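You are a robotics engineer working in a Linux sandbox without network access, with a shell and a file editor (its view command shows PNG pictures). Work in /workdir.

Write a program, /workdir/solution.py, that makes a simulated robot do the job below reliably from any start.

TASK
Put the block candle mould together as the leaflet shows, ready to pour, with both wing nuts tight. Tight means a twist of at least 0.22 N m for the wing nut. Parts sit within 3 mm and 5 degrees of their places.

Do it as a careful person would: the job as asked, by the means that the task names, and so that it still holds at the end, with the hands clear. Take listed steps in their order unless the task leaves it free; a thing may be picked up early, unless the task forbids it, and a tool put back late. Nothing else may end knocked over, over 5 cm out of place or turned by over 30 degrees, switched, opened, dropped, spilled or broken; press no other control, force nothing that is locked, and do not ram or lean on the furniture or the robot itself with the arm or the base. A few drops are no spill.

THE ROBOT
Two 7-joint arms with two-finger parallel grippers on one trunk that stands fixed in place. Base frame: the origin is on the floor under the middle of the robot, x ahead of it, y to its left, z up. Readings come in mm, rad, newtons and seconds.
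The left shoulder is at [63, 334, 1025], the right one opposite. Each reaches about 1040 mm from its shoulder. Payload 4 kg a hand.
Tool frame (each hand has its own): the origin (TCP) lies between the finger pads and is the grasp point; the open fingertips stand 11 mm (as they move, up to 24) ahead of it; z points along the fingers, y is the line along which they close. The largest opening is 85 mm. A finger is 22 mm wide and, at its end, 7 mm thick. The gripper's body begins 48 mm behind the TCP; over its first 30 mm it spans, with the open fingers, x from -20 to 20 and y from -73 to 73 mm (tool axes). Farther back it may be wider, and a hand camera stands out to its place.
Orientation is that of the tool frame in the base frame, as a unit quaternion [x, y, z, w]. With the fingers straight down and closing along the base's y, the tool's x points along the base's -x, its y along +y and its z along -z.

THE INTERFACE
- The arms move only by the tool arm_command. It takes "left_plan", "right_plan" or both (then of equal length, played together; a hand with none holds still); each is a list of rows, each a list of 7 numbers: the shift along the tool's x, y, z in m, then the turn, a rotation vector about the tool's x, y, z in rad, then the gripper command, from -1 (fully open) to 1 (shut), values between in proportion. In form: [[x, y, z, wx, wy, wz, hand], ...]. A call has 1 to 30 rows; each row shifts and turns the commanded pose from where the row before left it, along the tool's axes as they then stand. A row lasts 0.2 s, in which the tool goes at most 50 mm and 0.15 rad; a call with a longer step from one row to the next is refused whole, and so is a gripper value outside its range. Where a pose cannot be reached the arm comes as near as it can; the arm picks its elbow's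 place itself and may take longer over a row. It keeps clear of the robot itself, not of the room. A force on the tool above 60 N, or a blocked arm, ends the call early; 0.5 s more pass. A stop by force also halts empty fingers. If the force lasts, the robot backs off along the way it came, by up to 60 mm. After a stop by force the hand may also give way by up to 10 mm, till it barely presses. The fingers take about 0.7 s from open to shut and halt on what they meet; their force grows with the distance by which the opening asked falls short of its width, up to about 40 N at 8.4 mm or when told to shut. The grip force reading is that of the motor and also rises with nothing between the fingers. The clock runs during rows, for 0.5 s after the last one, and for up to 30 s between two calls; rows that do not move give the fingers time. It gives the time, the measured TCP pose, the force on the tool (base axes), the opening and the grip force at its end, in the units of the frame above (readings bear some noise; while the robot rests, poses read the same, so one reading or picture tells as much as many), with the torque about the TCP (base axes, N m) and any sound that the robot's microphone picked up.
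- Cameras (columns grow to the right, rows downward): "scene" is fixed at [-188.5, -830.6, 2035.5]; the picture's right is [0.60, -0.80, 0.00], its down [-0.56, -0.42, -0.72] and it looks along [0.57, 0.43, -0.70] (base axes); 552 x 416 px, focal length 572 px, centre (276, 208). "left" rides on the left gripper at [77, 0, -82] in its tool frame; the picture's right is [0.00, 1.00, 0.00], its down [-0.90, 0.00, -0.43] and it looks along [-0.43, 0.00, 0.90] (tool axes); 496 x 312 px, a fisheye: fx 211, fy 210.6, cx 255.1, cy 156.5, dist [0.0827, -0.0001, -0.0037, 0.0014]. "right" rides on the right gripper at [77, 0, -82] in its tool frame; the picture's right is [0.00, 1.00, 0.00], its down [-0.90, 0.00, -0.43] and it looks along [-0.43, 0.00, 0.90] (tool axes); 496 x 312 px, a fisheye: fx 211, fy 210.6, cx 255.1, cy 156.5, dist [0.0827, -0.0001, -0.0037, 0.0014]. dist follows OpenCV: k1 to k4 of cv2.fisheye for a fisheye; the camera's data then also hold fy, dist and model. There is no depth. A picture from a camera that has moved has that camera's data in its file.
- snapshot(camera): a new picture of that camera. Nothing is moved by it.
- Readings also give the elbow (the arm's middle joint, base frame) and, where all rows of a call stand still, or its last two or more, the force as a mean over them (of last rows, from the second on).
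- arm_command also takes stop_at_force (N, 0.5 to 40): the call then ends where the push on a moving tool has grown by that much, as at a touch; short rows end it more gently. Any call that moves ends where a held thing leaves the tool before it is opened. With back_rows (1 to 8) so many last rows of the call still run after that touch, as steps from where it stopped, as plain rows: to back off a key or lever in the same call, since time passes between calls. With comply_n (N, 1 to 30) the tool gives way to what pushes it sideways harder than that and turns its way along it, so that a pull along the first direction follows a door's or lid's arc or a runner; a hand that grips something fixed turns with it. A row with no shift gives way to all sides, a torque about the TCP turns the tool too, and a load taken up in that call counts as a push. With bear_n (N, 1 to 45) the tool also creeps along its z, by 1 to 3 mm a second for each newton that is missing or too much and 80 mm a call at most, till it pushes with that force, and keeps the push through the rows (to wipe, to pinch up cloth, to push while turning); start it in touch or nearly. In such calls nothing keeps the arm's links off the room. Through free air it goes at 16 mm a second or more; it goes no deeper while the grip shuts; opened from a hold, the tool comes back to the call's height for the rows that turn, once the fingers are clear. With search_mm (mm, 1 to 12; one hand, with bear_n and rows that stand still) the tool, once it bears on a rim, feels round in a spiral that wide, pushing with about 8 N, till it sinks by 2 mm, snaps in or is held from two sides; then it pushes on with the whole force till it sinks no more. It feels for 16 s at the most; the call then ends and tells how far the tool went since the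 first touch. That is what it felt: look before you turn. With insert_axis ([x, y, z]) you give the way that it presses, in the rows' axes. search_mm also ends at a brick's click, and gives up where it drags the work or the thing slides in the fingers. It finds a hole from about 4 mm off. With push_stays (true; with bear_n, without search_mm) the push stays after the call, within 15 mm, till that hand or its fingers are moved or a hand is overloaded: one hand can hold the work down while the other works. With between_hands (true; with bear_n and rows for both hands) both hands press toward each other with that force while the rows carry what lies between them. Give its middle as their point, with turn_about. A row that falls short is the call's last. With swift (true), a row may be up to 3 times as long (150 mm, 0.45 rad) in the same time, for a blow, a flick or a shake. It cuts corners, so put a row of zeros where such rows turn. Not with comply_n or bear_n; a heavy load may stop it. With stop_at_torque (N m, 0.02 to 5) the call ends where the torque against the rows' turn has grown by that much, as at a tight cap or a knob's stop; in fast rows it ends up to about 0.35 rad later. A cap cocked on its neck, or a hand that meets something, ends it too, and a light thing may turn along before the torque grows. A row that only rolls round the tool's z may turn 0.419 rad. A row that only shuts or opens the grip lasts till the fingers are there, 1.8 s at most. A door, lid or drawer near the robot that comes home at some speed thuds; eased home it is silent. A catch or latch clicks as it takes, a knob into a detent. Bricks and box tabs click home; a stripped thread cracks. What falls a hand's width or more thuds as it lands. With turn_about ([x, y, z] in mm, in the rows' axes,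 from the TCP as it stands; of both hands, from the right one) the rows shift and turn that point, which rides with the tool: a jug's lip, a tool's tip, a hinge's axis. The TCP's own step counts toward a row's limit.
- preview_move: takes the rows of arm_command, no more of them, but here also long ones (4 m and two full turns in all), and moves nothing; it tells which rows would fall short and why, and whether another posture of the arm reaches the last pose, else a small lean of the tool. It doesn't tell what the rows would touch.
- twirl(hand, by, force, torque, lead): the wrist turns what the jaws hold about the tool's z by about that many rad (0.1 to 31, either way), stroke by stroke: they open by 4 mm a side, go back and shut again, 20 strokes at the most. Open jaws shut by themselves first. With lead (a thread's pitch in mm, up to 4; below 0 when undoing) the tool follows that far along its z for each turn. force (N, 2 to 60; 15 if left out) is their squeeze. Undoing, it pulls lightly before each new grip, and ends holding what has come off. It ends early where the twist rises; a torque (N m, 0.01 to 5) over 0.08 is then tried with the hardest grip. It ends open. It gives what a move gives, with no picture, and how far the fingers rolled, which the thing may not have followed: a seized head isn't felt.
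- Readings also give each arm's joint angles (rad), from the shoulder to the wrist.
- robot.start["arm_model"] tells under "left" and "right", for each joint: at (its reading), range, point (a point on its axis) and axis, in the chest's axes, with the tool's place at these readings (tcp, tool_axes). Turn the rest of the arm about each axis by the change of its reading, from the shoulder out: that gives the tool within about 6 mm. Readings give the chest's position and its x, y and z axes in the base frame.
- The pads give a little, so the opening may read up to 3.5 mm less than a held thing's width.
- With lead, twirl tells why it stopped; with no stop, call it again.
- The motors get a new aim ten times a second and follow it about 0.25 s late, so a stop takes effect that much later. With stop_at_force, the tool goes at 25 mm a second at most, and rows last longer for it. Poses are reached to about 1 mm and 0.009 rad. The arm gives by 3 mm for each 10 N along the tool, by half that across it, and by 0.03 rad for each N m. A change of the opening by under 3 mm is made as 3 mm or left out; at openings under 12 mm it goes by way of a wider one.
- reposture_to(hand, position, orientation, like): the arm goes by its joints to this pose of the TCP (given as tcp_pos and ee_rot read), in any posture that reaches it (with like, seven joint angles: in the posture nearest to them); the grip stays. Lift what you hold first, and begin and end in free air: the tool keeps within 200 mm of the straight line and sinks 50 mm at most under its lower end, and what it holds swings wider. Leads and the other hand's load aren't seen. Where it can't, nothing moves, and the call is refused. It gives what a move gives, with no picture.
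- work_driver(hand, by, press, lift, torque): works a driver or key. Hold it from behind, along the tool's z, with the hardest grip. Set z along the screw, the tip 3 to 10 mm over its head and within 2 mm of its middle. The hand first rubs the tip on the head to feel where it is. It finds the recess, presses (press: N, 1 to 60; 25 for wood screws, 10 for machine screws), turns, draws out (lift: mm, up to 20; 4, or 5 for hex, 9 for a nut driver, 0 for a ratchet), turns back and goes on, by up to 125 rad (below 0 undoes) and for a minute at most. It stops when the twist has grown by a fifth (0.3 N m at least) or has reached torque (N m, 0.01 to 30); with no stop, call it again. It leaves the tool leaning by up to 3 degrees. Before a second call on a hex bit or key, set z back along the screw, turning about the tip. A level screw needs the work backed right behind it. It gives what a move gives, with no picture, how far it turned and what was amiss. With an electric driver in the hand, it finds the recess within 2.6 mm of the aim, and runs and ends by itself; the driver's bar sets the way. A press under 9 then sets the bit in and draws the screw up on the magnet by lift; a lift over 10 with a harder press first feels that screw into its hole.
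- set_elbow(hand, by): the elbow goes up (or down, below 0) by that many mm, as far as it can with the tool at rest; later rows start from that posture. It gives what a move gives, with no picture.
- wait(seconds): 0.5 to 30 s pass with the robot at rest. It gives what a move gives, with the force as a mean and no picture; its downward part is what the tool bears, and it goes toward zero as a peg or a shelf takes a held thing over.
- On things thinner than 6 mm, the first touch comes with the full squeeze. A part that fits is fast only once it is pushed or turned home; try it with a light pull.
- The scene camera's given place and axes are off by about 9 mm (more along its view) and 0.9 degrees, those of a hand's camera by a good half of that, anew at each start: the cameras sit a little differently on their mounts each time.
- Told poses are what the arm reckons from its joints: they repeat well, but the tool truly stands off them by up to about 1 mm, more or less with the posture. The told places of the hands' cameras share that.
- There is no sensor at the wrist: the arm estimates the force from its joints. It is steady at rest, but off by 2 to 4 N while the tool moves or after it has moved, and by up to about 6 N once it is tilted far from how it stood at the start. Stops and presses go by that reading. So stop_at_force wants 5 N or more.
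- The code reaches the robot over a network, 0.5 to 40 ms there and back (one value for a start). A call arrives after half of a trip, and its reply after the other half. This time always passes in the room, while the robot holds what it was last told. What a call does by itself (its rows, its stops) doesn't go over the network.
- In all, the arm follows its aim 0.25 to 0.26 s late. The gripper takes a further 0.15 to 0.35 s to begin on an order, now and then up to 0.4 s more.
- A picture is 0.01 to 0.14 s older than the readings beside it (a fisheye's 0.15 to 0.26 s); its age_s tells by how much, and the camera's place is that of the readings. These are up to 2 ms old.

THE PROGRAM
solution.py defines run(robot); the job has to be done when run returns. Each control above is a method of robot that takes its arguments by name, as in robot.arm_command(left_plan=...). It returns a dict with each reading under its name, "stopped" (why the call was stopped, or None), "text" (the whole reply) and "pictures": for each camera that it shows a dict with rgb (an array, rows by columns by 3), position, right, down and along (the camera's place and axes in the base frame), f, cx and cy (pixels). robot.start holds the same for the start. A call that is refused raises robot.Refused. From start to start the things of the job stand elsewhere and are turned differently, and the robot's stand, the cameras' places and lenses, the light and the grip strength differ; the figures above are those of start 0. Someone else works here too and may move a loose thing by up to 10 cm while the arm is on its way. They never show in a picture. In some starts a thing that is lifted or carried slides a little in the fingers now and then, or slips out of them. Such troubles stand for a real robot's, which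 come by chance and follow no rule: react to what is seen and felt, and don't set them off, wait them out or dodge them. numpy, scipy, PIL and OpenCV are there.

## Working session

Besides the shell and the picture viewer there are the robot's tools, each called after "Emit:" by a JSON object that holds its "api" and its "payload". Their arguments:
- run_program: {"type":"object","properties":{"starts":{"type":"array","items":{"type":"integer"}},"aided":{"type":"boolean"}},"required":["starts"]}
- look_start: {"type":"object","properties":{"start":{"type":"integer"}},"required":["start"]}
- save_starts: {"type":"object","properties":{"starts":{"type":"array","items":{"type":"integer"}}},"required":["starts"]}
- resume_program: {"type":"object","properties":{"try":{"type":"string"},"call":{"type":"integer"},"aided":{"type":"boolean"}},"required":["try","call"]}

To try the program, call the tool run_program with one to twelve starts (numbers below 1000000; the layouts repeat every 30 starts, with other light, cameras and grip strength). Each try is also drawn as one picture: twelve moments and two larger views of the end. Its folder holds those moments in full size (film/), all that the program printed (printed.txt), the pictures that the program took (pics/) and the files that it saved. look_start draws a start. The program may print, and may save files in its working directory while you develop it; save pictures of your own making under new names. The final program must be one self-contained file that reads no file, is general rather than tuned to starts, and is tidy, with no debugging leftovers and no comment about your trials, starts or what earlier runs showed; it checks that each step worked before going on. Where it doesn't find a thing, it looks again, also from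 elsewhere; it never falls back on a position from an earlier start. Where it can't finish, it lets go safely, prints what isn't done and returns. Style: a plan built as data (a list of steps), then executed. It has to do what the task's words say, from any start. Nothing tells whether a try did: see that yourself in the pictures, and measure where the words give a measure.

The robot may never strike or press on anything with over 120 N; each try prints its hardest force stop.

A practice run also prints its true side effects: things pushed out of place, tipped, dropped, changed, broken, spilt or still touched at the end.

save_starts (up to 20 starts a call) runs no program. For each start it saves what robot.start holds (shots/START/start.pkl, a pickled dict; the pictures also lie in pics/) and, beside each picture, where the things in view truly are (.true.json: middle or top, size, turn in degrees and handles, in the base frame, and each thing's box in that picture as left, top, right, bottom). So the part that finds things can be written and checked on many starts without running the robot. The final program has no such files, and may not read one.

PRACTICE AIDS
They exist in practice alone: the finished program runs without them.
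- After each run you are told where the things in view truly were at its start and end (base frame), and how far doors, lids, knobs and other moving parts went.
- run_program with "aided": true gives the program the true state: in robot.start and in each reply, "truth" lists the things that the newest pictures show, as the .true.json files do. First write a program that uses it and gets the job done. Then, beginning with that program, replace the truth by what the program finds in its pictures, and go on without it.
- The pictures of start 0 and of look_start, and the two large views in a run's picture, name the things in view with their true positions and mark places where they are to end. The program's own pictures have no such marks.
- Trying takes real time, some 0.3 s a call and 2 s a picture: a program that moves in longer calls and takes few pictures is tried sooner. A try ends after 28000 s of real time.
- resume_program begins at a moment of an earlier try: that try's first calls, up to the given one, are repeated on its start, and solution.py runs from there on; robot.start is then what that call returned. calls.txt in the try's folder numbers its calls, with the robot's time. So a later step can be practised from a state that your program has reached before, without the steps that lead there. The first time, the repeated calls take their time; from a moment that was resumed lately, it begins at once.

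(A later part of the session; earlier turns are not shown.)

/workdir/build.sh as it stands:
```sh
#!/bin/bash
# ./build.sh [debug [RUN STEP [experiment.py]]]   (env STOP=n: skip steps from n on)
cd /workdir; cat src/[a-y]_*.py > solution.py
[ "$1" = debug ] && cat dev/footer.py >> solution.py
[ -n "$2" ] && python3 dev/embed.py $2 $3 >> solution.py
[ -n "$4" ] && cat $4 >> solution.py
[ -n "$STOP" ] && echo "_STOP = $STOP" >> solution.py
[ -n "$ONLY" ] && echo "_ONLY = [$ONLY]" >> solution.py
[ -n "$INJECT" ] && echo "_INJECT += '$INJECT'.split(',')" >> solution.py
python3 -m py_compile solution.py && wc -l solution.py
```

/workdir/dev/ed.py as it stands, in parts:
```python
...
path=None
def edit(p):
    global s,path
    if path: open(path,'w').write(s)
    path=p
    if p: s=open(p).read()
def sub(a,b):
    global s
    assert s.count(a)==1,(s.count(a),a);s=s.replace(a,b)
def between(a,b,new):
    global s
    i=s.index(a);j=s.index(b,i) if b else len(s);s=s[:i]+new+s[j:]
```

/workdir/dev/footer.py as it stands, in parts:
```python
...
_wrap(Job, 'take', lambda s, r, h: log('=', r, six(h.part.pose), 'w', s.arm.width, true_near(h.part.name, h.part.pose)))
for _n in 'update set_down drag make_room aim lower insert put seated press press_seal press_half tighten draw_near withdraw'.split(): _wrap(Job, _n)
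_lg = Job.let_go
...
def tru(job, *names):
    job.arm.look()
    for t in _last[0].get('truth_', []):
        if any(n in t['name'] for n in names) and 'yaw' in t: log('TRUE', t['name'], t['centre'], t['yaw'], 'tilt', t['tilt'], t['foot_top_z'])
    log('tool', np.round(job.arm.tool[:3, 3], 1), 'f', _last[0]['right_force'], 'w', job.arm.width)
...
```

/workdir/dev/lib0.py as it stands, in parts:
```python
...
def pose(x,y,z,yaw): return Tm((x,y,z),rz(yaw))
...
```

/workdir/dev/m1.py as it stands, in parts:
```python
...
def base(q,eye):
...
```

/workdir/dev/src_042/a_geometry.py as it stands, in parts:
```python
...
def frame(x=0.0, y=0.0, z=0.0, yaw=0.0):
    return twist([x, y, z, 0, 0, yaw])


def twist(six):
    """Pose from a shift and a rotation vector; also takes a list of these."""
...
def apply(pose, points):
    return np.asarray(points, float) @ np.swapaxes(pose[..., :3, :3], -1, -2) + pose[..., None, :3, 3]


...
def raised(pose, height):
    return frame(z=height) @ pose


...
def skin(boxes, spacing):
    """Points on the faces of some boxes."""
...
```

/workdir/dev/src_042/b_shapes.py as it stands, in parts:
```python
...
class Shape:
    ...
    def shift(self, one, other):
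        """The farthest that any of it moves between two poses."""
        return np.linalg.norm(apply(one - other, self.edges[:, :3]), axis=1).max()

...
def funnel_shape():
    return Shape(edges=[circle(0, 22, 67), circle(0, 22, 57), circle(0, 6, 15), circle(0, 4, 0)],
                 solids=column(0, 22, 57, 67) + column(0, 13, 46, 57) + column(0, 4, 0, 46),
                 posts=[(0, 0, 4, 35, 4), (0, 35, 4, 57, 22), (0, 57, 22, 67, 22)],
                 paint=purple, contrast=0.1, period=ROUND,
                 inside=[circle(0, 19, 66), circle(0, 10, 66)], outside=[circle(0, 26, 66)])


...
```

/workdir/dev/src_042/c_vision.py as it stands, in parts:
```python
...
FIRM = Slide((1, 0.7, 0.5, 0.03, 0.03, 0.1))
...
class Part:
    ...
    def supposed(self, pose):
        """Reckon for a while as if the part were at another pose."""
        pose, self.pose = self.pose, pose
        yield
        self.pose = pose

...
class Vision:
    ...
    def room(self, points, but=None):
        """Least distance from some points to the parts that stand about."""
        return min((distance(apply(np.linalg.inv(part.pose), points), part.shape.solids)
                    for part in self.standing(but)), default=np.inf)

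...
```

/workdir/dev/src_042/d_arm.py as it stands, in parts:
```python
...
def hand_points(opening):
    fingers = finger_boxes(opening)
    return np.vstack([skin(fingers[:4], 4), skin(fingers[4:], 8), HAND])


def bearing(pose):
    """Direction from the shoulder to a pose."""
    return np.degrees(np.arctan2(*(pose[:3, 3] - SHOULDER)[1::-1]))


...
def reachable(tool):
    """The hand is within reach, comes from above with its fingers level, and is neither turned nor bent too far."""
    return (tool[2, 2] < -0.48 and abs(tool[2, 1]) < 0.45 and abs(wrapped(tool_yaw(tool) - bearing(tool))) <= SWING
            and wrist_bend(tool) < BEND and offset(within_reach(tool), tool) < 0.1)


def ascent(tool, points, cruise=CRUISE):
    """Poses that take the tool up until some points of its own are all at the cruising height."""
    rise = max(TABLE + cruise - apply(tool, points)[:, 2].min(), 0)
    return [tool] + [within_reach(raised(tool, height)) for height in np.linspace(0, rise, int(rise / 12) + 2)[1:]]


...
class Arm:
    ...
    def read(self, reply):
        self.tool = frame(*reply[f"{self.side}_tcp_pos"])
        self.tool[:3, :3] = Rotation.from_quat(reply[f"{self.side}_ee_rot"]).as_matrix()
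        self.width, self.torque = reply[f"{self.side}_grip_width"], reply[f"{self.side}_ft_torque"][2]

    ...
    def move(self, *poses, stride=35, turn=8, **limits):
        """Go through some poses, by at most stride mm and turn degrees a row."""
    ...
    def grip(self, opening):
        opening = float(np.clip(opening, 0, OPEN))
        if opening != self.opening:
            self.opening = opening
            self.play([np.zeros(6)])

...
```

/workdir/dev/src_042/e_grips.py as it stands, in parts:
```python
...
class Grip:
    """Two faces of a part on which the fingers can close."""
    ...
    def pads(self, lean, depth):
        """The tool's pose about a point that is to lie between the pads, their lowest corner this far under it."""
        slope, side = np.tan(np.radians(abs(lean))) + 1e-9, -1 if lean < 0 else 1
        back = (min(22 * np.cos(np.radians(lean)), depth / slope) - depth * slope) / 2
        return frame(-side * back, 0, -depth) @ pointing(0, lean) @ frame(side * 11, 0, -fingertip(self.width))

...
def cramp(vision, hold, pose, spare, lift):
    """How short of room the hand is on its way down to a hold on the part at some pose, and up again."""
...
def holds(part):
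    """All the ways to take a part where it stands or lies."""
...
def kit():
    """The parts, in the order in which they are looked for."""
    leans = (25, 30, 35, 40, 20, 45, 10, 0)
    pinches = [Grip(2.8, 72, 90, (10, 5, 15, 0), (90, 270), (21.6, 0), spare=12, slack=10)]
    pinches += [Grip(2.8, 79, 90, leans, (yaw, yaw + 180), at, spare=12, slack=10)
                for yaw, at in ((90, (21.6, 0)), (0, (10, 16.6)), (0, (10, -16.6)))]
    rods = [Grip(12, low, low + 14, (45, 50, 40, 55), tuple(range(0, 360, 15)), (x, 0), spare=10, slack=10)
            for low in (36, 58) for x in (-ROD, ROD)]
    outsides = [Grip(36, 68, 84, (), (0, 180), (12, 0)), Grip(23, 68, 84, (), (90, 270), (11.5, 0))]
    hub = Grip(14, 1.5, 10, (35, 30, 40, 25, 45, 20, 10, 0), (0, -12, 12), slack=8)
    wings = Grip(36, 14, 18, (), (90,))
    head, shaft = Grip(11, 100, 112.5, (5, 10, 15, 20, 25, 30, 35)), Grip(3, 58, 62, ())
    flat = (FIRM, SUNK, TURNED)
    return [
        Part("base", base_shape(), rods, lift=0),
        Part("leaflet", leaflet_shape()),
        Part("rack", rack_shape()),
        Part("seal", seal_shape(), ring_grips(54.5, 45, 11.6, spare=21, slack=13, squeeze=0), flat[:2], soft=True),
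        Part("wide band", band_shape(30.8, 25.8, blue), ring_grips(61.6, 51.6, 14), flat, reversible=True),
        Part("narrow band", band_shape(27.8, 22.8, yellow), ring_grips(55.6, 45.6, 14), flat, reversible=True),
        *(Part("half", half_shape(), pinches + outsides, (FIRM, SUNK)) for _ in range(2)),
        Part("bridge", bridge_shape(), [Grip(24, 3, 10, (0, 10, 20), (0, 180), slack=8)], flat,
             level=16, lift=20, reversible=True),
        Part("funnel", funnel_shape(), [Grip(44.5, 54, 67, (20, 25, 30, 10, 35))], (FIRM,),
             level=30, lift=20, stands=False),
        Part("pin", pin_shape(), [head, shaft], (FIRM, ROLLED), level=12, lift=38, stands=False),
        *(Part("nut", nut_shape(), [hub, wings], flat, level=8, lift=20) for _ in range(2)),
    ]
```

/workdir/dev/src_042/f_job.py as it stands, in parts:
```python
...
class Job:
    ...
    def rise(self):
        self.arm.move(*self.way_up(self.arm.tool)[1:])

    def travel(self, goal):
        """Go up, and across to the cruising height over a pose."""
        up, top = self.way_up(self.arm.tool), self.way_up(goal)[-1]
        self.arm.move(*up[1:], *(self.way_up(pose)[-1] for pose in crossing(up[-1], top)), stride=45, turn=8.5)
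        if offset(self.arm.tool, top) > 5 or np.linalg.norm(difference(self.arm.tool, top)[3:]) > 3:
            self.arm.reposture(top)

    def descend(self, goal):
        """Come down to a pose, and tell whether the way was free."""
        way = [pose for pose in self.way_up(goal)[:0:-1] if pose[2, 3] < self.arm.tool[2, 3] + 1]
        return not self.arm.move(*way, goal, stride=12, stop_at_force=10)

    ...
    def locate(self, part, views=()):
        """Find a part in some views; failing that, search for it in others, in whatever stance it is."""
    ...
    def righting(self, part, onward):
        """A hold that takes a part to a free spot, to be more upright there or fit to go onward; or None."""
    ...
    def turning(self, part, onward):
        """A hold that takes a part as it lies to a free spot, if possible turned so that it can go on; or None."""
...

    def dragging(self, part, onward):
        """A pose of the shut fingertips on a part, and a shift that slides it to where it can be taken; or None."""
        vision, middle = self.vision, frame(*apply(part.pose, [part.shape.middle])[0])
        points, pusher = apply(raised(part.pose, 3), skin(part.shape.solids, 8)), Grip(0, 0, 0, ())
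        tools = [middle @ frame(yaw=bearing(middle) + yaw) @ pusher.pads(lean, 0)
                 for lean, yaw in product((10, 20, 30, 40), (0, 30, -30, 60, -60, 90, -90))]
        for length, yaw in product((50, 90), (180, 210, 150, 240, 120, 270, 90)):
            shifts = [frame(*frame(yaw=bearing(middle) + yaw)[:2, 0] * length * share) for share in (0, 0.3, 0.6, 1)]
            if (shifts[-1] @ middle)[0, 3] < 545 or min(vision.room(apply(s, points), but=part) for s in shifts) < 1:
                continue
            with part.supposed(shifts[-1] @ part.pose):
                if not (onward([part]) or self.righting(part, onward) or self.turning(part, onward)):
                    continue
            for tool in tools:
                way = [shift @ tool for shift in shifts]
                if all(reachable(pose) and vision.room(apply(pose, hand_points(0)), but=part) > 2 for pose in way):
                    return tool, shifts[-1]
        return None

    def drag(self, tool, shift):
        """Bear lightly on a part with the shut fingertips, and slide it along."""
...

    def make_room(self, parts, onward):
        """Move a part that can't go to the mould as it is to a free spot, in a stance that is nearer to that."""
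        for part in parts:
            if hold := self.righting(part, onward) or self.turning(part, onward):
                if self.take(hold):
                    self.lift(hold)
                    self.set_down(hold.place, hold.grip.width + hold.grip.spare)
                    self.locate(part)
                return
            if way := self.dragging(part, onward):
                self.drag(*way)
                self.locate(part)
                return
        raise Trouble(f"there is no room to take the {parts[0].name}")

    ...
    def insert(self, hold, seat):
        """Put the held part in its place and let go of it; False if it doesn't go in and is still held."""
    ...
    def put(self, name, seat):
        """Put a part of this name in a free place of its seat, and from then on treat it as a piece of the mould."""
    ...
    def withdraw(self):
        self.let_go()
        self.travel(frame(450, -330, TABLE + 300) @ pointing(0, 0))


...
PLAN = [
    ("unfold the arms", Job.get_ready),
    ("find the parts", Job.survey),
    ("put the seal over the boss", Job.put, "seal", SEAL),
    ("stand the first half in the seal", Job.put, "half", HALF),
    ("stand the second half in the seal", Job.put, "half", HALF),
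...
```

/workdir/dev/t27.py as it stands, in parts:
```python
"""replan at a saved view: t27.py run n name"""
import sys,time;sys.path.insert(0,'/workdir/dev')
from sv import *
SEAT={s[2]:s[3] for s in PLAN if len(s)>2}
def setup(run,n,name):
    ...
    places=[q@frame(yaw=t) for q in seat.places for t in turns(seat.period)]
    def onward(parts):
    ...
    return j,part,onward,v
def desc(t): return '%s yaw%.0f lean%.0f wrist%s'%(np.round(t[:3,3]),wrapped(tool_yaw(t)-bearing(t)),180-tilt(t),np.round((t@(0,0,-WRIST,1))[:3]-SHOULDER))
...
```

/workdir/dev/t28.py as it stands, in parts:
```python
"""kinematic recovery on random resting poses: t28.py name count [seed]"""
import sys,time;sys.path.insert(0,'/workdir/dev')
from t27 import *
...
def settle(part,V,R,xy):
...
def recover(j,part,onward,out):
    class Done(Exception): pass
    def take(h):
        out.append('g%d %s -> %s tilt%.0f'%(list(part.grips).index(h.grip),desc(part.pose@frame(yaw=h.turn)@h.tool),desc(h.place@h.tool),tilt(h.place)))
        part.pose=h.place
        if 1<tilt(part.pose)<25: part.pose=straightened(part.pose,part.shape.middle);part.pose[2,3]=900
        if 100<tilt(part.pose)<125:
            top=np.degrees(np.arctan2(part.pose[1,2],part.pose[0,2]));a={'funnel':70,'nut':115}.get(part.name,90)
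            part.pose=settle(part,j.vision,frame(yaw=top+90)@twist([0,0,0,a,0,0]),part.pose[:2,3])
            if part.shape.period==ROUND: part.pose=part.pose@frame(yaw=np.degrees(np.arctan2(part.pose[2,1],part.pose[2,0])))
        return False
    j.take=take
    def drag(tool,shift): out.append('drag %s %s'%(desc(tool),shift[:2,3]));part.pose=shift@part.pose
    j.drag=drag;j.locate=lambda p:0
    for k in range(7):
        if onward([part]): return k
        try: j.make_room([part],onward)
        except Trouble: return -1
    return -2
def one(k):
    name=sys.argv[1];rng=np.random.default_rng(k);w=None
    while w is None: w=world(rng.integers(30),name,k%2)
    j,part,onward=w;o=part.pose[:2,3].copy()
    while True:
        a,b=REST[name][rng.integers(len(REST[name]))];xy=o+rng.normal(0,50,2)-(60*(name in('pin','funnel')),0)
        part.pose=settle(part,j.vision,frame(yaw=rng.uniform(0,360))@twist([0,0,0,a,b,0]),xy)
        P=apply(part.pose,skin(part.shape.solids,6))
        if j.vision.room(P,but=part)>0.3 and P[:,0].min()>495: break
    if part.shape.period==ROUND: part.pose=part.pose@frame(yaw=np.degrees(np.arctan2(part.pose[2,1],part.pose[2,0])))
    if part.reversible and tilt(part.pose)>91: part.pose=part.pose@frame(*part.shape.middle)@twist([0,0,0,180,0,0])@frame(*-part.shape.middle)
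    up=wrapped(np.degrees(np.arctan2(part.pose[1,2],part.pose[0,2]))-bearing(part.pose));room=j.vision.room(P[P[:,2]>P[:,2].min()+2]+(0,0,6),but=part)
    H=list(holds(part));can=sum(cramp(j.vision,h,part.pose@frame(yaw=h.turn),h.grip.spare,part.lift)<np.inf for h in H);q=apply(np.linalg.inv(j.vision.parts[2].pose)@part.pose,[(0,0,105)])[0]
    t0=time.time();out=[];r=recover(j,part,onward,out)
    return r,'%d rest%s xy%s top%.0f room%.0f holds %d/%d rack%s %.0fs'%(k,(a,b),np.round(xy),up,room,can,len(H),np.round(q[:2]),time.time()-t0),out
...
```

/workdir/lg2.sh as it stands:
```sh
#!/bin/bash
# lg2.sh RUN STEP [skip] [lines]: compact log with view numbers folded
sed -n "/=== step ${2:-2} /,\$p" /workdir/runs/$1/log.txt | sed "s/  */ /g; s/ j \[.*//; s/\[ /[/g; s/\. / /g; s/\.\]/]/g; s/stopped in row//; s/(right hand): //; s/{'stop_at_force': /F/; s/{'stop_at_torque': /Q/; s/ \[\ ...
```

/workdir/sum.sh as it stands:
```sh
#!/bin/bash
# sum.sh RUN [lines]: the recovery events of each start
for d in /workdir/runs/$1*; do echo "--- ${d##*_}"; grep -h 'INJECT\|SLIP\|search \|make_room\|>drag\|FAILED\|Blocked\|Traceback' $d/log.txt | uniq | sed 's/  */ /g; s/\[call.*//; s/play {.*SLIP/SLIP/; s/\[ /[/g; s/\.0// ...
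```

View /workdir/view/a.png

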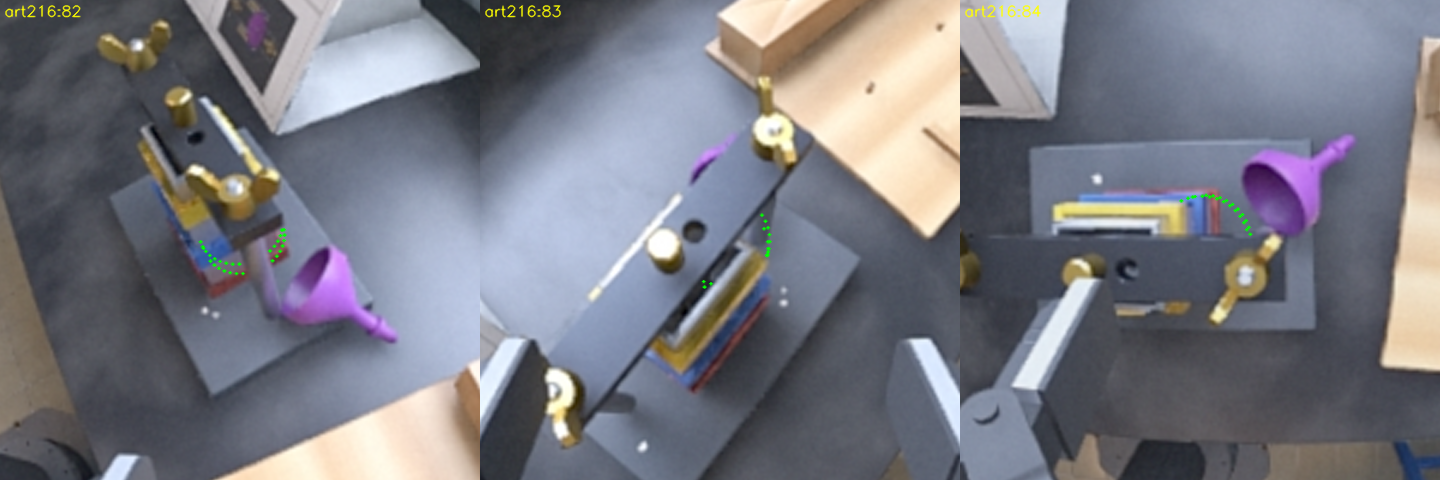

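```bash
cd /workdir && grep -H "SLIP" runs/0[234]*/log.txt | sed 's/runs\///; s/\/log.txt:.*\(\[[^]]*\]\) yaw.*SLIP/ \1/; s/  */ /g' | grep -v "038_\|032_\|031_" | cut -c1-100
```

```text
025_start10 [ 652.9 150.5 1093.5] half moved [-1. -0. 89.]
025_start10 [ 653.7 152.1 1062.5] half moved [-1. 1. 58.]
025_start18 [ 658.7 -455. 1064.4] nut moved [ -1. 1. 129.]
025_start5 [ 658.8 -235.7 1047.7] bridge moved [ 11. 217. 102.]
025_start6 [ 625.9 -73.9 1025.3] seal moved [ -0. -2. 100.]
025_start8 [ 624.9 -247.6 1072.4] half moved [ -13. -292. 66.]
029_start23 [661.6 -37. 994.4] seal moved [-5. -2. 70.]
029_start23 [ 623.7 -228.5 1036.4] half moved [ -17. -260. 30.]
029_start5 [ 710.8 -489.8 994. ] nut moved [ 0. 0. 58.]
030_start11 [ 587. -454.8 1040.3] bridge moved [ 1. 0. 97.]
030_start19 [ 624.3 -142.2 1102.6] pin moved [-0. -0. 52.]
030_start22 [ 633.7 -503.4 1081.7] nut moved [ -0. 1. 146.]
030_start22 [ 632.5 -504. 1013.6] nut moved [-1. 0. 78.]
030_start9 [ 655.2 60.1 1056.1] half moved [-1. -0. 51.]
034_start39 [ 666.9 -439.9 1173.2] pin moved [-59. 12. 135.]
034_start43 [ 567.6 -482.5 996.9] bridge moved [-1. -1. 54.]
034_start43 [ 567.5 -482.9 1002.5] bridge moved [-0. -1. 59.]
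034_start59 [ 660.1 159.2 1141.2] half moved [ 1. -0. 137.]
037_start59 [619.3 12. 995.9] half moved [-0. -1. 59.]
042_start216 [ 623.8 -253. 1134.4] funnel moved [-66. 255. 126.]
042_start224 [ 664.5 132.1 1054.4] half moved [ 0. -1. 50.]
```

```bash
cd /workdir && python3 - <<'E'
s=open('dev/t28.py').read()
s=s.replace("        P=apply(part.pose,skin(part.shape.solids,6))\n","""        if os.environ.get('NEAR'):
            xy=j.base.pose[:2,3]+rng.normal(0,55,2);part.pose=settle(part,j.vision,frame(yaw=rng.uniform(0,360))@twist([0,0,0,a,b,0]),xy)
            q=apply(np.linalg.inv(j.base.pose),[(*xy,900)])[0]
            if abs(q[0])<85 and abs(q[1])<55: part.pose=raised(part.pose,16)
        P=apply(part.pose,skin(part.shape.solids,6))
""").replace("import sys,time;","import sys,time,os;")
s=s.replace("q=apply(np.linalg.inv(j.vision.parts[2].pose)@part.pose,[(0,0,105)])[0]","q=apply(np.linalg.inv(j.base.pose)@part.pose,[part.shape.middle])[0]").replace("rack%s","onbase%s")
open('dev/t28.py','w').write(s)
E
export OMP_NUM_THREADS=1 OPENBLAS_NUM_THREADS=1 NEAR=1; time python3 dev/t28.py funnel 30; time python3 dev/t28.py nut 30
```

```text
funnel {-1: 5, 0: 5, 1: 5, 2: 12, 3: 3} max time 123
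-1 3 rest(70, 0) xy[ 733. -248.] top-100 room2 holds 0/53 onbase[ 5. 52.] 12s 0
-1 6 rest(70, 0) xy[ 730. -160.] top55 room9 holds 0/24 onbase[-70.  49.] 13s 0
-1 12 rest(70, 0) xy[ 680. -341.] top4 room7 holds 0/32 onbase[104. -23.] 2s 0
-1 20 rest(70, 0) xy[ 664. -156.] top-96 room2 holds 0/93 onbase[-72.  20.] 7s 0
-1 28 rest(70, 0) xy[ 680. -225.] top-121 room2 holds 0/69 onbase[-16.  55.] 7s 0
nut {-1: 11, 1: 5, 2: 8, 3: 5, 4: 1} max time 23
-1 2 rest(115, 0) xy[ 728. -161.] top-37 room7 holds 0/25 onbase[-66.  98.] 7s 0
-1 4 rest(115, 0) xy[ 706. -194.] top-178 room20 holds 0/28 onbase[ 4. 87.] 5s 0
-1 6 rest(115, 0) xy[ 730. -160.] top52 room9 holds 0/24 onbase[-86.  52.] 16s 0
-1 9 rest(115, 0) xy[ 709. -214.] top-161 room4 holds 0/28 onbase[-6. 76.] 4s 0
-1 12 rest(115, 0) xy[ 742. -302.] top149 room7 holds 0/28 onbase[91. 62.] 4s 0
-1 13 rest(180, 0) xy[ 704. -190.] top119 room2 holds 0/140 onbase[-30.  69.] 19s 0
-1 18 rest(115, 0) xy[ 690. -183.] top-144 room8 holds 0/32 onbase[-34.  54.] 12s 0
-1 20 rest(115, 0) xy[ 664. -156.] top-92 room8 holds 0/88 onbase[-57.  26.] 7s 0
-1 21 rest(180, 0) xy[ 641. -273.] top57 room2 holds 0/173 onbase[44. -3.] 23s 0
-1 24 rest(115, 0) xy[ 693. -192.] top-173 room9 holds 0/28 onbase[-35.  48.] 11s 0
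-1 28 rest(90, 0) xy[ 680. -225.] top-118 room5 holds 0/64 onbase[ 0. 51.] 6s 0
real	2m45.022s
user	4m36.575s
sys	0m27.562s

real	1m38.454s
user	2m57.164s
sys	0m15.931s
```

```bash
cd /workdir && PYTHONPATH=dev python3 - <<'E'
from ed import *
edit('src/e_grips.py')
sub('''        Part("funnel", funnel_shape(), [Grip(44.5, 54, 67, (20, 25, 30, 10, 35))], (FIRM,),
             level=30, lift=20, stands=False),''','''        Part("funnel", funnel_shape(), [cup, spout], (FIRM,), level=30, lift=20, stands=False),''')
sub('''    flat = (FIRM''','''    cup, spout = Grip(44.5, 54, 67, (20, 25, 30, 10, 35)), Grip(8, 20, 28, ())
    flat = (FIRM''')
edit('src/f_job.py')
sub("product((10, 20, 30, 40), (0, 30, -30, 60, -60, 90, -90))","product((10, 20, 30, 40, 50), (0, 30, -30, 60, -60, 90, -90, 120, -120))")
sub("product((50, 90), (180, 210, 150, 240, 120, 270, 90))","product((50, 90, 130), (180, 210, 150, 240, 120, 270, 90, 285, 75, 315, 45))")
edit(None)
E
export OMP_NUM_THREADS=1 OPENBLAS_NUM_THREADS=1 NEAR=1; time python3 dev/t28.py funnel 5 0 '[3,6,12,20,28]'; time python3 dev/t28.py nut 11 0 '[2,4,6,9,12,13,18,20,21,24,28]'; cat > /tmp/p.py <<'E'
import sys;sys.path.insert(0,'/workdir/dev')
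from t28 import *
j,part,onward,v=setup('042_start216',85,'funnel');out=[];print(recover(j,part,onward,out),*out,sep='\n')
E
python3 /tmp/p.py
```

```text
funnel {-1: 3, 2: 2} max time 40
-1 3 rest(70, 0) xy[ 733. -248.] top-100 room2 holds 0/101 onbase[ 5. 52.] 40s 0
-1 6 rest(70, 0) xy[ 730. -160.] top55 room9 holds 0/52 onbase[-70.  49.] 36s 0
-1 28 rest(70, 0) xy[ 680. -225.] top-121 room2 holds 0/125 onbase[-16.  55.] 39s 0
nut {-1: 10, 3: 1} max time 35
-1 2 rest(115, 0) xy[ 728. -161.] top-37 room7 holds 0/25 onbase[-66.  98.] 15s 0
-1 4 rest(115, 0) xy[ 706. -194.] top-178 room20 holds 0/28 onbase[ 4. 87.] 15s 0
-1 9 rest(115, 0) xy[ 709. -214.] top-161 room4 holds 0/28 onbase[-6. 76.] 13s 0
-1 12 rest(115, 0) xy[ 742. -302.] top149 room7 holds 0/28 onbase[91. 62.] 12s 0
-1 13 rest(180, 0) xy[ 704. -190.] top119 room2 holds 0/140 onbase[-30.  69.] 35s 0
-1 18 rest(115, 0) xy[ 690. -183.] top-144 room8 holds 0/32 onbase[-34.  54.] 30s 0
-1 20 rest(115, 0) xy[ 664. -156.] top-92 room8 holds 0/88 onbase[-57.  26.] 35s 0
-1 21 rest(180, 0) xy[ 641. -273.] top57 room2 holds 0/173 onbase[44. -3.] 31s 0
-1 24 rest(115, 0) xy[ 693. -192.] top-173 room9 holds 0/28 onbase[-35.  48.] 25s 0
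-1 28 rest(90, 0) xy[ 680. -225.] top-118 room5 holds 0/64 onbase[ 0. 51.] 23s 0
1
drag [ 665. -306.  949.] yaw90 lean20 wrist[609. -82. 215.] [ 36.62 -34.04]
real	1m21.384s
user	2m3.715s
sys	0m18.721s

real	2m9.860s
user	3m55.395s
sys	0m19.088s
```

```bash
cd /workdir && cat > /tmp/p.py <<'E'
import sys;sys.path.insert(0,'/workdir/dev')
from t28 import *
j,part,onward,v=setup('042_start216',85,'funnel');V=j.vision
for h in sorted(holds(part),key=lambda h:h.cost):
    if h.grip.width==8:
        p=part.pose@frame(yaw=h.turn);t=p@h.tool;H=apply(t,hand_points(22))
        print(desc(t),'low %.1f'%(H[:,2].min()-900),'room %.1f'%V.room(H,but=part),cramp(V,h,p,14,20))
E
python3 /tmp/p.py | head -30
```

```text
[ 670. -314.  936.] yaw-54 lean0 wrist[610.  16. 221.] low 11.8 room 0.0 inf
[ 672. -317.  938.] yaw-53 lean10 wrist[645. -30. 217.] low 11.8 room 0.0 inf
[ 670. -314.  938.] yaw-54 lean0 wrist[610.  16. 223.] low 13.8 room 0.0 inf
[ 668. -311.  938.] yaw-54 lean10 wrist[575.  61. 217.] low 11.8 room 0.0 inf
[ 673. -318.  938.] yaw-53 lean20 wrist[678. -72. 204.] low 11.8 room 0.0 inf
[ 672. -317.  940.] yaw-53 lean10 wrist[645. -30. 219.] low 13.8 room 0.2 inf
[ 670. -314.  940.] yaw-54 lean0 wrist[610.  16. 224.] low 15.3 room 0.0 inf
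[ 668. -311.  940.] yaw-54 lean10 wrist[575.  61. 219.] low 13.8 room 0.0 inf
[ 667. -310.  938.] yaw-54 lean20 wrist[542. 103. 204.] low 11.8 room 0.0 inf
[ 672. -316.  940.] yaw-53 lean20 wrist[677. -70. 206.] low 13.8 room 0.8 inf
[ 670. -314.  941.] yaw-54 lean10 wrist[643. -27. 221.] low 15.3 room 0.0 inf
[ 670. -314.  941.] yaw-54 lean0 wrist[610.  16. 226.] low 16.8 room 0.0 inf
[ 670. -314.  941.] yaw-54 lean10 wrist[577.  58. 221.] low 15.3 room 0.0 inf
[ 668. -312.  940.] yaw-54 lean20 wrist[543. 102. 206.] low 13.8 room 0.0 inf
[ 666. -309.  938.] yaw-54 lean30 wrist[511. 143. 181.] low 11.7 room 0.0 inf
[ 672. -317.  943.] yaw-53 lean10 wrist[579.  55. 222.] low 16.8 room 0.0 inf
[ 671. -315.  942.] yaw-54 lean20 wrist[676. -69. 208.] low 15.3 room 1.0 inf
[ 669. -313.  942.] yaw-54 lean20 wrist[544. 100. 208.] low 15.3 room 0.0 inf
[ 668. -311.  943.] yaw-54 lean10 wrist[641. -24. 222.] low 16.8 room 0.9 inf
[ 667. -310.  940.] yaw-54 lean30 wrist[512. 142. 183.] low 13.7 room 0.0 inf
[ 665. -308.  937.] yaw-54 lean40 wrist[483. 179. 149.] low 11.7 room 0.0 inf
[ 671. -315.  943.] yaw-54 lean20 wrist[546.  99. 209.] low 16.8 room 0.0 inf
[ 670. -314.  943.] yaw-54 lean20 wrist[675. -67. 209.] low 16.8 room 1.5 inf
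[ 668. -311.  942.] yaw-54 lean30 wrist[512. 141. 185.] low 15.2 room 0.0 inf
[ 665. -308.  939.] yaw-54 lean40 wrist[483. 179. 151.] low 13.7 room 0.0 inf
[ 664. -306.  936.] yaw-54 lean50 wrist[458. 211. 110.] low 11.7 room 0.0 inf
[ 668. -312.  943.] yaw-54 lean30 wrist[513. 140. 186.] low 16.7 room 0.0 inf
[ 665. -308.  941.] yaw-54 lean40 wrist[483. 179. 153.] low 15.2 room 0.0 inf
[ 663. -306.  938.] yaw-54 lean50 wrist[458. 212. 112.] low 13.7 room 0.0 inf
[ 663. -305.  933.] yaw-55 lean60 wrist[438. 237.  63.] low 11.7 room 0.0 inf
```

```bash
cd /workdir && PYTHONPATH=dev python3 - <<'E'
from ed import *
edit('src/e_grips.py')
sub("[cup, spout]","[cup, *spout]")
sub("Grip(8, 20, 28, ())","[Grip(8, low, low + 8, ()) for low in (22, 0)]")
edit(None)
E
cat > /tmp/p.py <<'E'
import sys;sys.path.insert(0,'/workdir/dev')
from t28 import *
j,part,onward,v=setup('042_start216',85,'funnel');out=[];print(recover(j,part,onward,out),*out,sep='\n')
E
python3 /tmp/p.py; grep -n "=== step 12" runs/042_start216/log.txt; grep -n "view 85" runs/042_start216/log.txt; cat dev/embed.py; cat dev/x9.py
```

```text
1
drag [ 665. -306.  949.] yaw90 lean20 wrist[609. -82. 215.] [ 36.62 -34.04]
421: === step 12 call 609 t991.5
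446:   view 85 call 646 [ 642.1 -329.  1145.4] j [ 0.4  0.3  0.6  1.2 -0.3  1.2  0.2]
import sys,pickle,numpy as np
def plain(x):
    if isinstance(x,np.ndarray): return np.round(x,6).tolist()
    if isinstance(x,dict): return {k:plain(v) for k,v in x.items()}
    if isinstance(x,(list,tuple)): return [plain(v) for v in x]
    return float(x) if isinstance(x,np.floating) else x
d=pickle.load(open(f'/workdir/runs/{sys.argv[1]}/state{sys.argv[2]}.pkl','rb'))
print('_RESUME =',repr(plain(d)));print('resume at call',d['call'],file=sys.stderr)
def _EXP(job):
    job.left_arm.unfold(200,650)
    job.locate([p for p in job.vision.parts if p.name=='half'][0])
    job.put('half',PLAN[4][3]); tru(job,'half')
```

```bash
cd /workdir && cat > /tmp/p2.py <<'E'
import sys;sys.path.insert(0,'/workdir/dev')
from t28 import *
j,part,onward,v=setup('042_start216',85,'funnel');V=j.vision
n=0
for h in sorted(holds(part),key=lambda h:h.cost):
    if h.grip.low==0:
        p=part.pose@frame(yaw=h.turn);t=p@h.tool;H=apply(t,hand_points(22))
        up=min(V.room(apply(raised(t,z),hand_points(22)),but=part) for z in range(4,150,10))
        print(desc(t),'low %.1f'%(H[:,2].min()-900),'room %.1f %.1f'%(V.room(H,but=part),up),cramp(V,h,p,14,20))
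E
python3 /tmp/p2.py | sort -k13 | grep -v " inf" | head; python3 /tmp/p2.py | head -40 | cut -c1-100 | awk 'NR%3==0'
```

```text
[ 680. -327.  927.] yaw-52 lean0 wrist[620.   3. 212.] low 2.8 room 0.0 0.0 inf
[ 683. -330.  929.] yaw-52 lean10 wrist[656. -43. 208.] low 2.8 room 4.6 4.6 inf
[ 677. -323.  927.] yaw-53 lean20 wrist[552.  90. 193.] low 0.8 room 0.0 0.0 inf
[ 680. -327.  930.] yaw-52 lean0 wrist[620.   3. 215.] low 5.8 room 0.0 0.0 inf
[ 677. -323.  927.] yaw-53 lean30 wrist[521. 130. 170.] low 0.8 room 0.0 0.0 inf
[ 680. -327.  931.] yaw-52 lean20 wrist[555.  87. 197.] low 4.3 room 0.0 0.0 inf
[ 675. -321.  926.] yaw-53 lean40 wrist[493. 166. 139.] low 0.8 room 0.0 0.0 inf
[ 678. -324.  931.] yaw-53 lean30 wrist[523. 128. 174.] low 4.3 room 0.0 0.0 inf
[ 678. -325.  932.] yaw-53 lean30 wrist[523. 127. 175.] low 5.8 room 0.0 0.0 inf
[ 673. -318.  922.] yaw-53 lean60 wrist[448. 224.  52.] low 0.7 room 0.0 0.0 inf
[ 672. -317.  924.] yaw-53 lean60 wrist[447. 225.  54.] low 2.7 room 0.0 0.0 inf
[ 671. -315.  927.] yaw-53 lean60 wrist[446. 226.  57.] low 5.7 room 0.0 0.0 inf
```

```bash
cd /workdir && cat > dev/x10.py <<'E'
def _EXP(job):
    job.arm.opening = 85
    f=[p for p in job.vision.parts if p.name=='funnel'][0]; f.pose=frame(624,-253,900)
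    job.locate(f)
    job.put('funnel',PLAN[12][3]); tru(job,'funnel'); job.withdraw()
E
./build.sh debug 042_start216 12 dev/x10.py
```

```text
1919 solution.pyresume at call 609
```

Emit:
{"api": "resume_program", "payload": {"try": "042_start216", "call": 646, "aided": true}}

```text
start 216: the program ran to its end; ended at 1972 s after 455 calls; force stops 0; side effects: none; picture: runs/043_start216/film.png
truly, at the start (base frame, mm): mould base middle [625.0, -223.0, 967.0], turned -89.0 degrees; mould seal middle [640.0, -73.0, 906.0], turned -89.0 degrees; mould half middle [639.0, 52.0, 945.0], turned -83.0 degrees; mould half middle [560.0, 163.0, 945.0], turned 75.0 degrees; wide clamp band middle [566.0, -76.0, 907.0], turned -80.0 degrees; narrow clamp band middle [556.0, 86.0, 907.0], turned -109.0 degrees; mould bridge middle [562.0, -452.0, 921.0], turned -97.0 degrees; wick pin middle [707.0, -420.0, 968.0], turned -97.0 degrees; filling funnel middle [696.0, -509.0, 963.0], turned -97.0 degrees; wing nut middle [632.0, -415.0, 918.0], turned -105.0 degrees; wing nut middle [621.0, -505.0, 918.0], turned -89.0 degrees; fittings rack middle [632.0, -460.0, 922.0], turned -97.0 degrees; leaflet middle [808.0, 55.0, 1033.0], turned -94.0 degrees
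truly, at the end (base frame, mm): mould base middle [625.0, -223.0, 967.0], turned -89.0 degrees; mould seal middle [625.0, -223.0, 922.0], turned -89.0 degrees; mould half middle [625.0, -237.0, 965.0], turned -89.0 degrees; mould half middle [625.0, -209.0, 965.0], turned 91.0 degrees; wide clamp band middle [626.0, -223.0, 955.0], turned -89.0 degrees; narrow clamp band middle [626.0, -223.0, 989.0], turned -89.0 degrees; mould bridge middle [626.0, -222.0, 1015.0], turned -89.0 degrees; wick pin middle [626.0, -222.0, 980.0], turned -99.0 degrees; filling funnel middle [663.0, -308.0, 921.0], turned -9.0 degrees; wing nut middle [624.0, -165.0, 1031.0], turned 160.0 degrees; wing nut middle [626.0, -281.0, 1031.0], turned -37.0 degrees; fittings rack middle [631.0, -460.0, 922.0], turned -97.0 degrees
truly, parts that move: top black chest drawer slides from 0 (shut) to 353 (open) mm: 0 at the start, 0 to 0 on the way, 0 at the end; second black chest drawer slides from 0 (shut) to 353 (open) mm: 0 at the start, 0 to 0 on the way, 0 at the end
Stopped: the funnel can't be brought to its place. Not done: set the funnel in
```

```bash
cd /workdir && ./lg2.sh 043_start216 12
```

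```text
 === step 12 call 609 t1040.5
 >locate funnel
 v1 v2 v3 v4 v5 v6 search funnel m0.71 [662 -295] [664.7 -308.6 924.6] tilt 57 [([665.0, -308.0, 921.0], 56)]
 at [681.82 -330.78 906.31 -52.42 56.84] TRUE [665 -308 877 -8] tilt 56
 >put funnel
 v7 >locate funnel
 at [682.43 -330.39 906.31 -52.67 56.84] TRUE [665 -308 877 -8] tilt 56
 >make_room
 >drag
 play F6} [666.8 -305.9 977.4] yaw92 w 0.0  4 
 >locate funnel
 v8 v9 v10 v11 v12 v13 search funnel m0.70 [659 -294] [664.4 -308.5 923.9] tilt 56 [([664.0, -308.0, 921.0], 56)]
 at [680.97 -330.89 905.38 -53.55 56.4 ] TRUE [664 -308 877 -8] tilt 56
 v14 >locate funnel
 at [681.25 -330.65 905.38 -53.14 56.4 ] TRUE [664 -308 877 -8] tilt 56
 >make_room
 >drag
 play F6} [665.8 -305.5 978.1] yaw92 w 0.0  4 
 >locate funnel
 v15 v16 v17 v18 v19 v20 search funnel m0.69 [659 -294] [663.9 -308.3 923.6] tilt 56 [([664.0, -308.0, 921.0], 56)]
 at [680.08 -330.96 905.01 -54.49 56.19] TRUE [664 -308 877 -8] tilt 56
 v21 >locate funnel
 at [681.64 -329.76 905.01 -52.56 56.19] TRUE [664 -308 877 -8] tilt 56
 >make_room
 >drag
 play F6} [665.6 -304.7 978.5] yaw92 w 0.0  5 
 >locate funnel
 v22 v23 v24 v25 v26 v27 search funnel m0.69 [659 -294] [664.1 -309 924.5] tilt 57 [([664.0, -308.0, 921.0], 56)]
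 at [680.67 -331.52 906.12 -53.58 56.66] TRUE [664 -308 877 -8] tilt 56
 v28 >locate funnel
 at [680.86 -330.86 906.12 -53.28 56.66] TRUE [664 -308 877 -8] tilt 56
 >make_room
 >drag
 play F6} [665.2 -306.1 978.1] yaw92 w 0.0  4 
 >locate funnel
 v29 v30 v31 v32 v33 v34 search funnel m0.71 [658 -294] [663.8 -308.4 924.3] tilt 57 [([663.0, -308.0, 921.0], 56)]
 at [680.35 -331.06 905.95 -53.91 56.8 ] TRUE [663 -308 877 -9] tilt 56
 v35 >locate funnel
 at [681.39 -330.51 905.95 -52.95 56.8 ] TRUE [663 -308 877 -9] tilt 56
 >make_room
 >drag
 play F6} [665.9 -305.4 977 ] yaw92 w 0.0  5 
 >locate funnel
 v36 v37 v38 v39 v40 v41 search funnel m0.65 [659 -294] [663.1 -308.7 924.6] tilt 57 [([663.0, -308.0, 921.0], 56)]
 at [679.54 -331.26 906.12 -53.91 56.54] TRUE [663 -308 877 -9] tilt 56
 v42 >locate funnel
 at [679.75 -331.18 906.12 -54.04 56.54] TRUE [663 -308 877 -9] tilt 56
 >make_room
 >drag
 play F6} [664 -306.3 978.1] yaw92 w 0.0  4 
 >locate funnel
 v43 v44 v45 v46 v47 v48 search funnel m0.69 [657 -295] [663.4 -308.6 924.5] tilt 57 [([663.0, -308.0, 921.0], 56)]
 at [679.73 -331.45 906.23 -54.32 56.92] TRUE [663 -308 877 -9] tilt 56
 v49 >locate funnel
 at [680.52 -331.39 906.23 -53.87 56.92] TRUE [663 -308 877 -9] tilt 56
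 >make_room
 >drag
 play F6} [664.2 -306.1 978.1] yaw92 w 0.0  4 
 >locate funnel
 v50 v51 v52 v53 v54 v55 search funnel m0.69 [658 -295] [663 -309 925.4] tilt 56 [([663.0, -308.0, 921.0], 56)]
 at [679.34 -331.63 906.91 -54.18 56.45] TRUE [663 -308 877 -9] tilt 56
 v56 >locate funnel
 at [680.31 -330.56 906.91 -53.39 56.45] TRUE [663 -308 877 -9] tilt 56
 >make_room
 >drag
 play F6} [661.1 -301.2 980.9] yaw122 w 0.0  4 
 >locate funnel
 v57 v58 v59 v60 v61 v62 search funnel m0.70 [658 -294] [663.2 -308.9 924.4] tilt 57 [([663.0, -308.0, 921.0], 56)]
 at [679.61 -331.72 906.09 -54.33 56.89] TRUE [663 -308 877 -9] tilt 56
 v63 >locate funnel
 at [680.42 -331.22 906.09 -53.32 56.89] TRUE [663 -308 877 -9] tilt 56
 >make_room
 >drag
 play F6} [663.9 -305.9 978.1] yaw92 w 0.0  4 
 >locate funnel
 v64 v65 v66 v67 v68 v69 search funnel m0.70 [658 -295] [663.2 -308.9 925.1] tilt 57 [([663.0, -308.0, 921.0], 56)]
 at [679.68 -331.68 906.81 -54.12 56.89] TRUE [663 -308 877 -9] tilt 56
 v70 >locate funnel
 at [680.37 -330.89 906.81 -53.45 56.89] TRUE [663 -308 877 -9] tilt 56
 >make_room
```

```bash
cd /workdir && PYTHONPATH=dev python3 - <<'E'
from ed import *
edit('src/f_job.py')
between("    def dragging(self","    def make_room(",'''    def shoving(self, part, onward):
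        """How the shut fingertips can slide a part to where it can be taken: their pose, the shift, and whether
        they bear on the part, as there is no room behind it; or None."""
        vision, middle = self.vision, frame(*apply(part.pose, [part.shape.middle])[0])
        points, hand = apply(raised(part.pose, 3), skin(part.shape.solids, 8)), hand_points(0)
        tools = [middle @ frame(yaw=bearing(middle) + yaw) @ Grip(0, 0, 0, ()).pads(lean, 1)
                 for lean, yaw in product(range(10, 51, 10), sorted(range(-120, 121, 30), key=abs))]
        for bears, length, yaw in product((False, True), (50, 90, 130), vision.chance.permutation(range(0, 360, 20))):
            way = frame(yaw=yaw)[:3, 0]
            shifts = [frame(*way * length * share) for share in (0, 0.3, 0.6, 1)]
            back = 0 if bears else ((middle[:3, 3] - points) @ way).max() + 14
            if (shifts[-1] @ middle)[0, 3] < 545 or min(vision.room(apply(s, points), but=part) for s in shifts) < 1:
                continue
            for tool in (frame(*-way * back) @ tool for tool in tools):
                poses = [shift @ tool for shift in shifts]
                if all(reachable(pose) and vision.room(apply(pose, hand), but=part) > 2 for pose in poses) and all(
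                        vision.room(apply(pose, hand), but=part if bears else None) > 1 for pose in ascent(tool, hand)):
                    with part.supposed(shifts[-1] @ part.pose):
                        if onward([part]) or self.righting(part, onward) or self.turning(part, onward):
                            return tool, shifts[-1], bears
                    break
        return None

    def shove(self, tool, shift, bears):
        """Slide a part along with the shut fingertips, from behind or by bearing lightly on it."""
        arm = self.arm
        arm.grip(0)
        self.travel(tool)
        if self.descend(raised(tool, 25)):
            arm.move(raised(tool, -10 * bears), stride=2, stop_at_force=6)
            arm.move(shift @ arm.tool, stride=4, **{"bear_n" if bears else "stop_at_force": 8})
        self.rise()

''')
sub('''            if way := self.dragging(part, onward):
                self.drag(*way)''','''            if way := self.shoving(part, onward):
                self.shove(*way)''')
edit(None)
s=open('dev/t28.py').read()
s=s.replace("def drag(tool,shift): out.append('drag %s %s'%(desc(tool),shift[:2,3]));part.pose=shift@part.pose","def drag(tool,shift,b): out.append('shove %s %s %s'%(b,desc(tool),shift[:2,3]));part.pose=shift@part.pose").replace("j.drag=drag","j.shove=drag")
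open('dev/t28.py','w').write(s)
s=open('dev/footer.py').read().replace("set_down drag","set_down shove");open('dev/footer.py','w').write(s)
E
sed -i 's/>drag/>shove/' sum.sh; time python3 /tmp/p.py
```

```text
1
shove False [ 639. -329.  948.] yaw92 lean20 wrist[ 583. -105.  214.] [38.3  32.14]
real	0m15.643s
user	0m13.742s
sys	0m2.037s
```

```bash
cd /workdir && ./build.sh debug 042_start216 12 dev/x10.py
```

```text
1924 solution.pyresume at call 609
```

Emit:
{"api": "resume_program", "payload": {"try": "042_start216", "call": 646, "aided": true}}

```text
start 216: the program ran to its end; ended at 1313 s after 156 calls; force stops 0; side effects: none; picture: runs/044_start216/film.png
truly, at the start (base frame, mm): mould base middle [625.0, -223.0, 967.0], turned -89.0 degrees; mould seal middle [640.0, -73.0, 906.0], turned -89.0 degrees; mould half middle [639.0, 52.0, 945.0], turned -83.0 degrees; mould half middle [560.0, 163.0, 945.0], turned 75.0 degrees; wide clamp band middle [566.0, -76.0, 907.0], turned -80.0 degrees; narrow clamp band middle [556.0, 86.0, 907.0], turned -109.0 degrees; mould bridge middle [562.0, -452.0, 921.0], turned -97.0 degrees; wick pin middle [707.0, -420.0, 968.0], turned -97.0 degrees; filling funnel middle [696.0, -509.0, 963.0], turned -97.0 degrees; wing nut middle [632.0, -415.0, 918.0], turned -105.0 degrees; wing nut middle [621.0, -505.0, 918.0], turned -89.0 degrees; fittings rack middle [632.0, -460.0, 922.0], turned -97.0 degrees; leaflet middle [808.0, 55.0, 1033.0], turned -94.0 degrees
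truly, at the end (base frame, mm): mould base middle [625.0, -223.0, 967.0], turned -89.0 degrees; mould seal middle [625.0, -223.0, 922.0], turned -89.0 degrees; mould half middle [625.0, -237.0, 965.0], turned -89.0 degrees; mould half middle [625.0, -209.0, 965.0], turned 91.0 degrees; wide clamp band middle [626.0, -223.0, 955.0], turned -89.0 degrees; narrow clamp band middle [626.0, -223.0, 989.0], turned -89.0 degrees; mould bridge middle [626.0, -222.0, 1015.0], turned -89.0 degrees; wick pin middle [626.0, -222.0, 980.0], turned -99.0 degrees; filling funnel middle [625.0, -236.0, 1040.0], turned 166.0 degrees; wing nut middle [624.0, -165.0, 1031.0], turned 160.0 degrees; wing nut middle [626.0, -281.0, 1031.0], turned -37.0 degrees; fittings rack middle [631.0, -460.0, 922.0], turned -97.0 degrees
truly, parts that move: top black chest drawer slides from 0 (shut) to 353 (open) mm: 0 at the start, 0 to 0 on the way, 0 at the end; second black chest drawer slides from 0 (shut) to 353 (open) mm: 0 at the start, 0 to 0 on the way, 0 at the end
```

```bash
cd /workdir && ./lg2.sh 044_start216 12 1 60
```

```text
 === step 12 call 609 t1040.5
 >locate funnel
 v1 v2 v3 v4 v5 v6 search funnel m0.68 [658 -295] [664.5 -308.1 924 ] tilt 56 [([665.0, -308.0, 921.0], 56)]
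 at [681.23 -330.32 905.3 -53.15 56.15] TRUE [665 -308 877 -8] tilt 56
 >put funnel
 v7 >locate funnel
 at [682.04 -329.84 905.3 -52.48 56.15] TRUE [665 -308 877 -8] tilt 56
 >make_room
 >shove
 >locate funnel
 v8 v9 v10 v11 v12 v13 search funnel m0.69 [711 -350] [696.5 -350.2 916.7] tilt 70 [([697.0, -350.0, 914.0], 71)]
 at [665.16 -349.6 905.01 178.83 69.54] TRUE [697 -350 877 139] tilt 71
 v14 >locate funnel
 at [665.41 -350.09 905.01 178.2 69.54] TRUE [697 -350 877 139] tilt 71
 >make_room
 >shove
 >locate funnel
 v15 v16 v17 v18 v19 v20 search funnel m0.64 [679 -349] [662.1 -346.3 915.2] tilt 72 [([663.0, -347.0, 914.0], 71)]
 at [630.36 -343.77 904.71 175.48 71.77] TRUE [663 -347 877 137] tilt 71
 v21 >locate funnel
 at [631.31 -344.52 904.71 175.11 71.77] TRUE [663 -347 877 137] tilt 71
 >make_room
 >take funnel w8 at(0, 0) lean62 c9.7
 v22 >locate funnel
 at [631.01 -343.77 904.71 -5.71 71.77] TRUE [663 -347 877 137] tilt 71
 v23 = True [631.53 -344.04 904.71 -5.03 71.77] w 8.8 TRUE [663 -347 877 137] tilt 71
 >set_down
 >locate funnel
 v24 v25 v26 v27 v28 v29 search funnel m0.70 [542 -28] [558.9 -38.1 915.4] tilt 72 [([559.0, -38.0, 914.0], 71)]
 at [586.4 -54.01 904.89 -30.07 71.77] TRUE [559 -38 877 -68] tilt 71
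 >take funnel w44.5 at(0, 0) lean20 c2.8
 v30 >locate funnel
 at [585.92 -53.53 904.89 150.32 71.77] TRUE [559 -38 877 -68] tilt 71
 v31 = True [581.8 -50.8 904.89 150.47 71.77] w 46.1 TRUE [559 -38 877 -68] tilt 71
 >aim funnel w44.5 at(0, 0) lean20 c2.8
 v32 load True [628.97 -235.68 1056.53 0.83 0.11] m0.81 inhand [-5.91 0.12 77.57] TRUE [628 -235 1049 166] tilt 1
 v33 load True [626.15 -236.26 1030.23 0.88 0.25] m0.80 inhand [-5.99 0.11 77.36] TRUE [625 -236 1023 166] tilt 1
 >lower funnel w44.5 at(0, 0) lean20 c2.8
 play F6} [620.4 -236 1090.5] yaw1 w 46.1  8 
 >seated funnel w44.5 at(0, 0) lean20 c2.8
 >gap funnel w44.5 at(0, 0) lean20 c2.8
 v34 v35 gap 1.0 [-0.24 0.93 0.02 0.76 -0.56 -0 ] [625.27 -234.85 1006.02 0.7 0.95] m0.76 TRUE [625 -236 1006 166] tilt 0
 v36 TRUE filling funnel [625.0, -236.0, 1040.0] 166.0 tilt 0 [1006.0, 1073.0]
 tool [534.1 -143.4 1104.1] f [0.4, 2.2, 1.6] w 85.1
 >withdraw
```

```bash
cd /workdir && cp -r src dev/src_044 && export OMP_NUM_THREADS=1 OPENBLAS_NUM_THREADS=1; (NEAR=1 timeout 280 python3 dev/t28.py nut 11 0 '[2,4,6,9,12,13,18,20,21,24,28]'; NEAR=1 timeout 280 python3 dev/t28.py half 24) 2>&1 | cut -c1-150
```

```text
nut {-1: 10, 3: 1} max time 27
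-1 4 rest(115, 0) xy[ 706. -194.] top-178 room20 holds 0/28 onbase[ 4. 87.] 6s 0
-1 6 rest(115, 0) xy[ 730. -160.] top52 room9 holds 0/24 onbase[-86.  52.] 9s 0
-1 9 rest(115, 0) xy[ 709. -214.] top-161 room4 holds 0/28 onbase[-6. 76.] 10s 0
-1 12 rest(115, 0) xy[ 742. -302.] top149 room7 holds 0/28 onbase[91. 62.] 9s 0
-1 13 rest(180, 0) xy[ 704. -190.] top119 room2 holds 0/140 onbase[-30.  69.] 21s 0
-1 18 rest(115, 0) xy[ 690. -183.] top-144 room8 holds 0/32 onbase[-34.  54.] 15s 0
-1 20 rest(115, 0) xy[ 664. -156.] top-92 room8 holds 0/88 onbase[-57.  26.] 12s 0
-1 21 rest(180, 0) xy[ 641. -273.] top57 room2 holds 0/173 onbase[44. -3.] 27s 0
-1 24 rest(115, 0) xy[ 693. -192.] top-173 room9 holds 0/28 onbase[-35.  48.] 13s 0
-1 28 rest(90, 0) xy[ 680. -225.] top-118 room5 holds 0/64 onbase[ 0. 51.] 13s 0
half {-1: 1, 1: 8, 2: 9, 3: 6} max time 20
-1 6 rest(0, 94) xy[ 776. -160.] top144 room9 holds 0/74 onbase[-87.  40.] 7s 0
```

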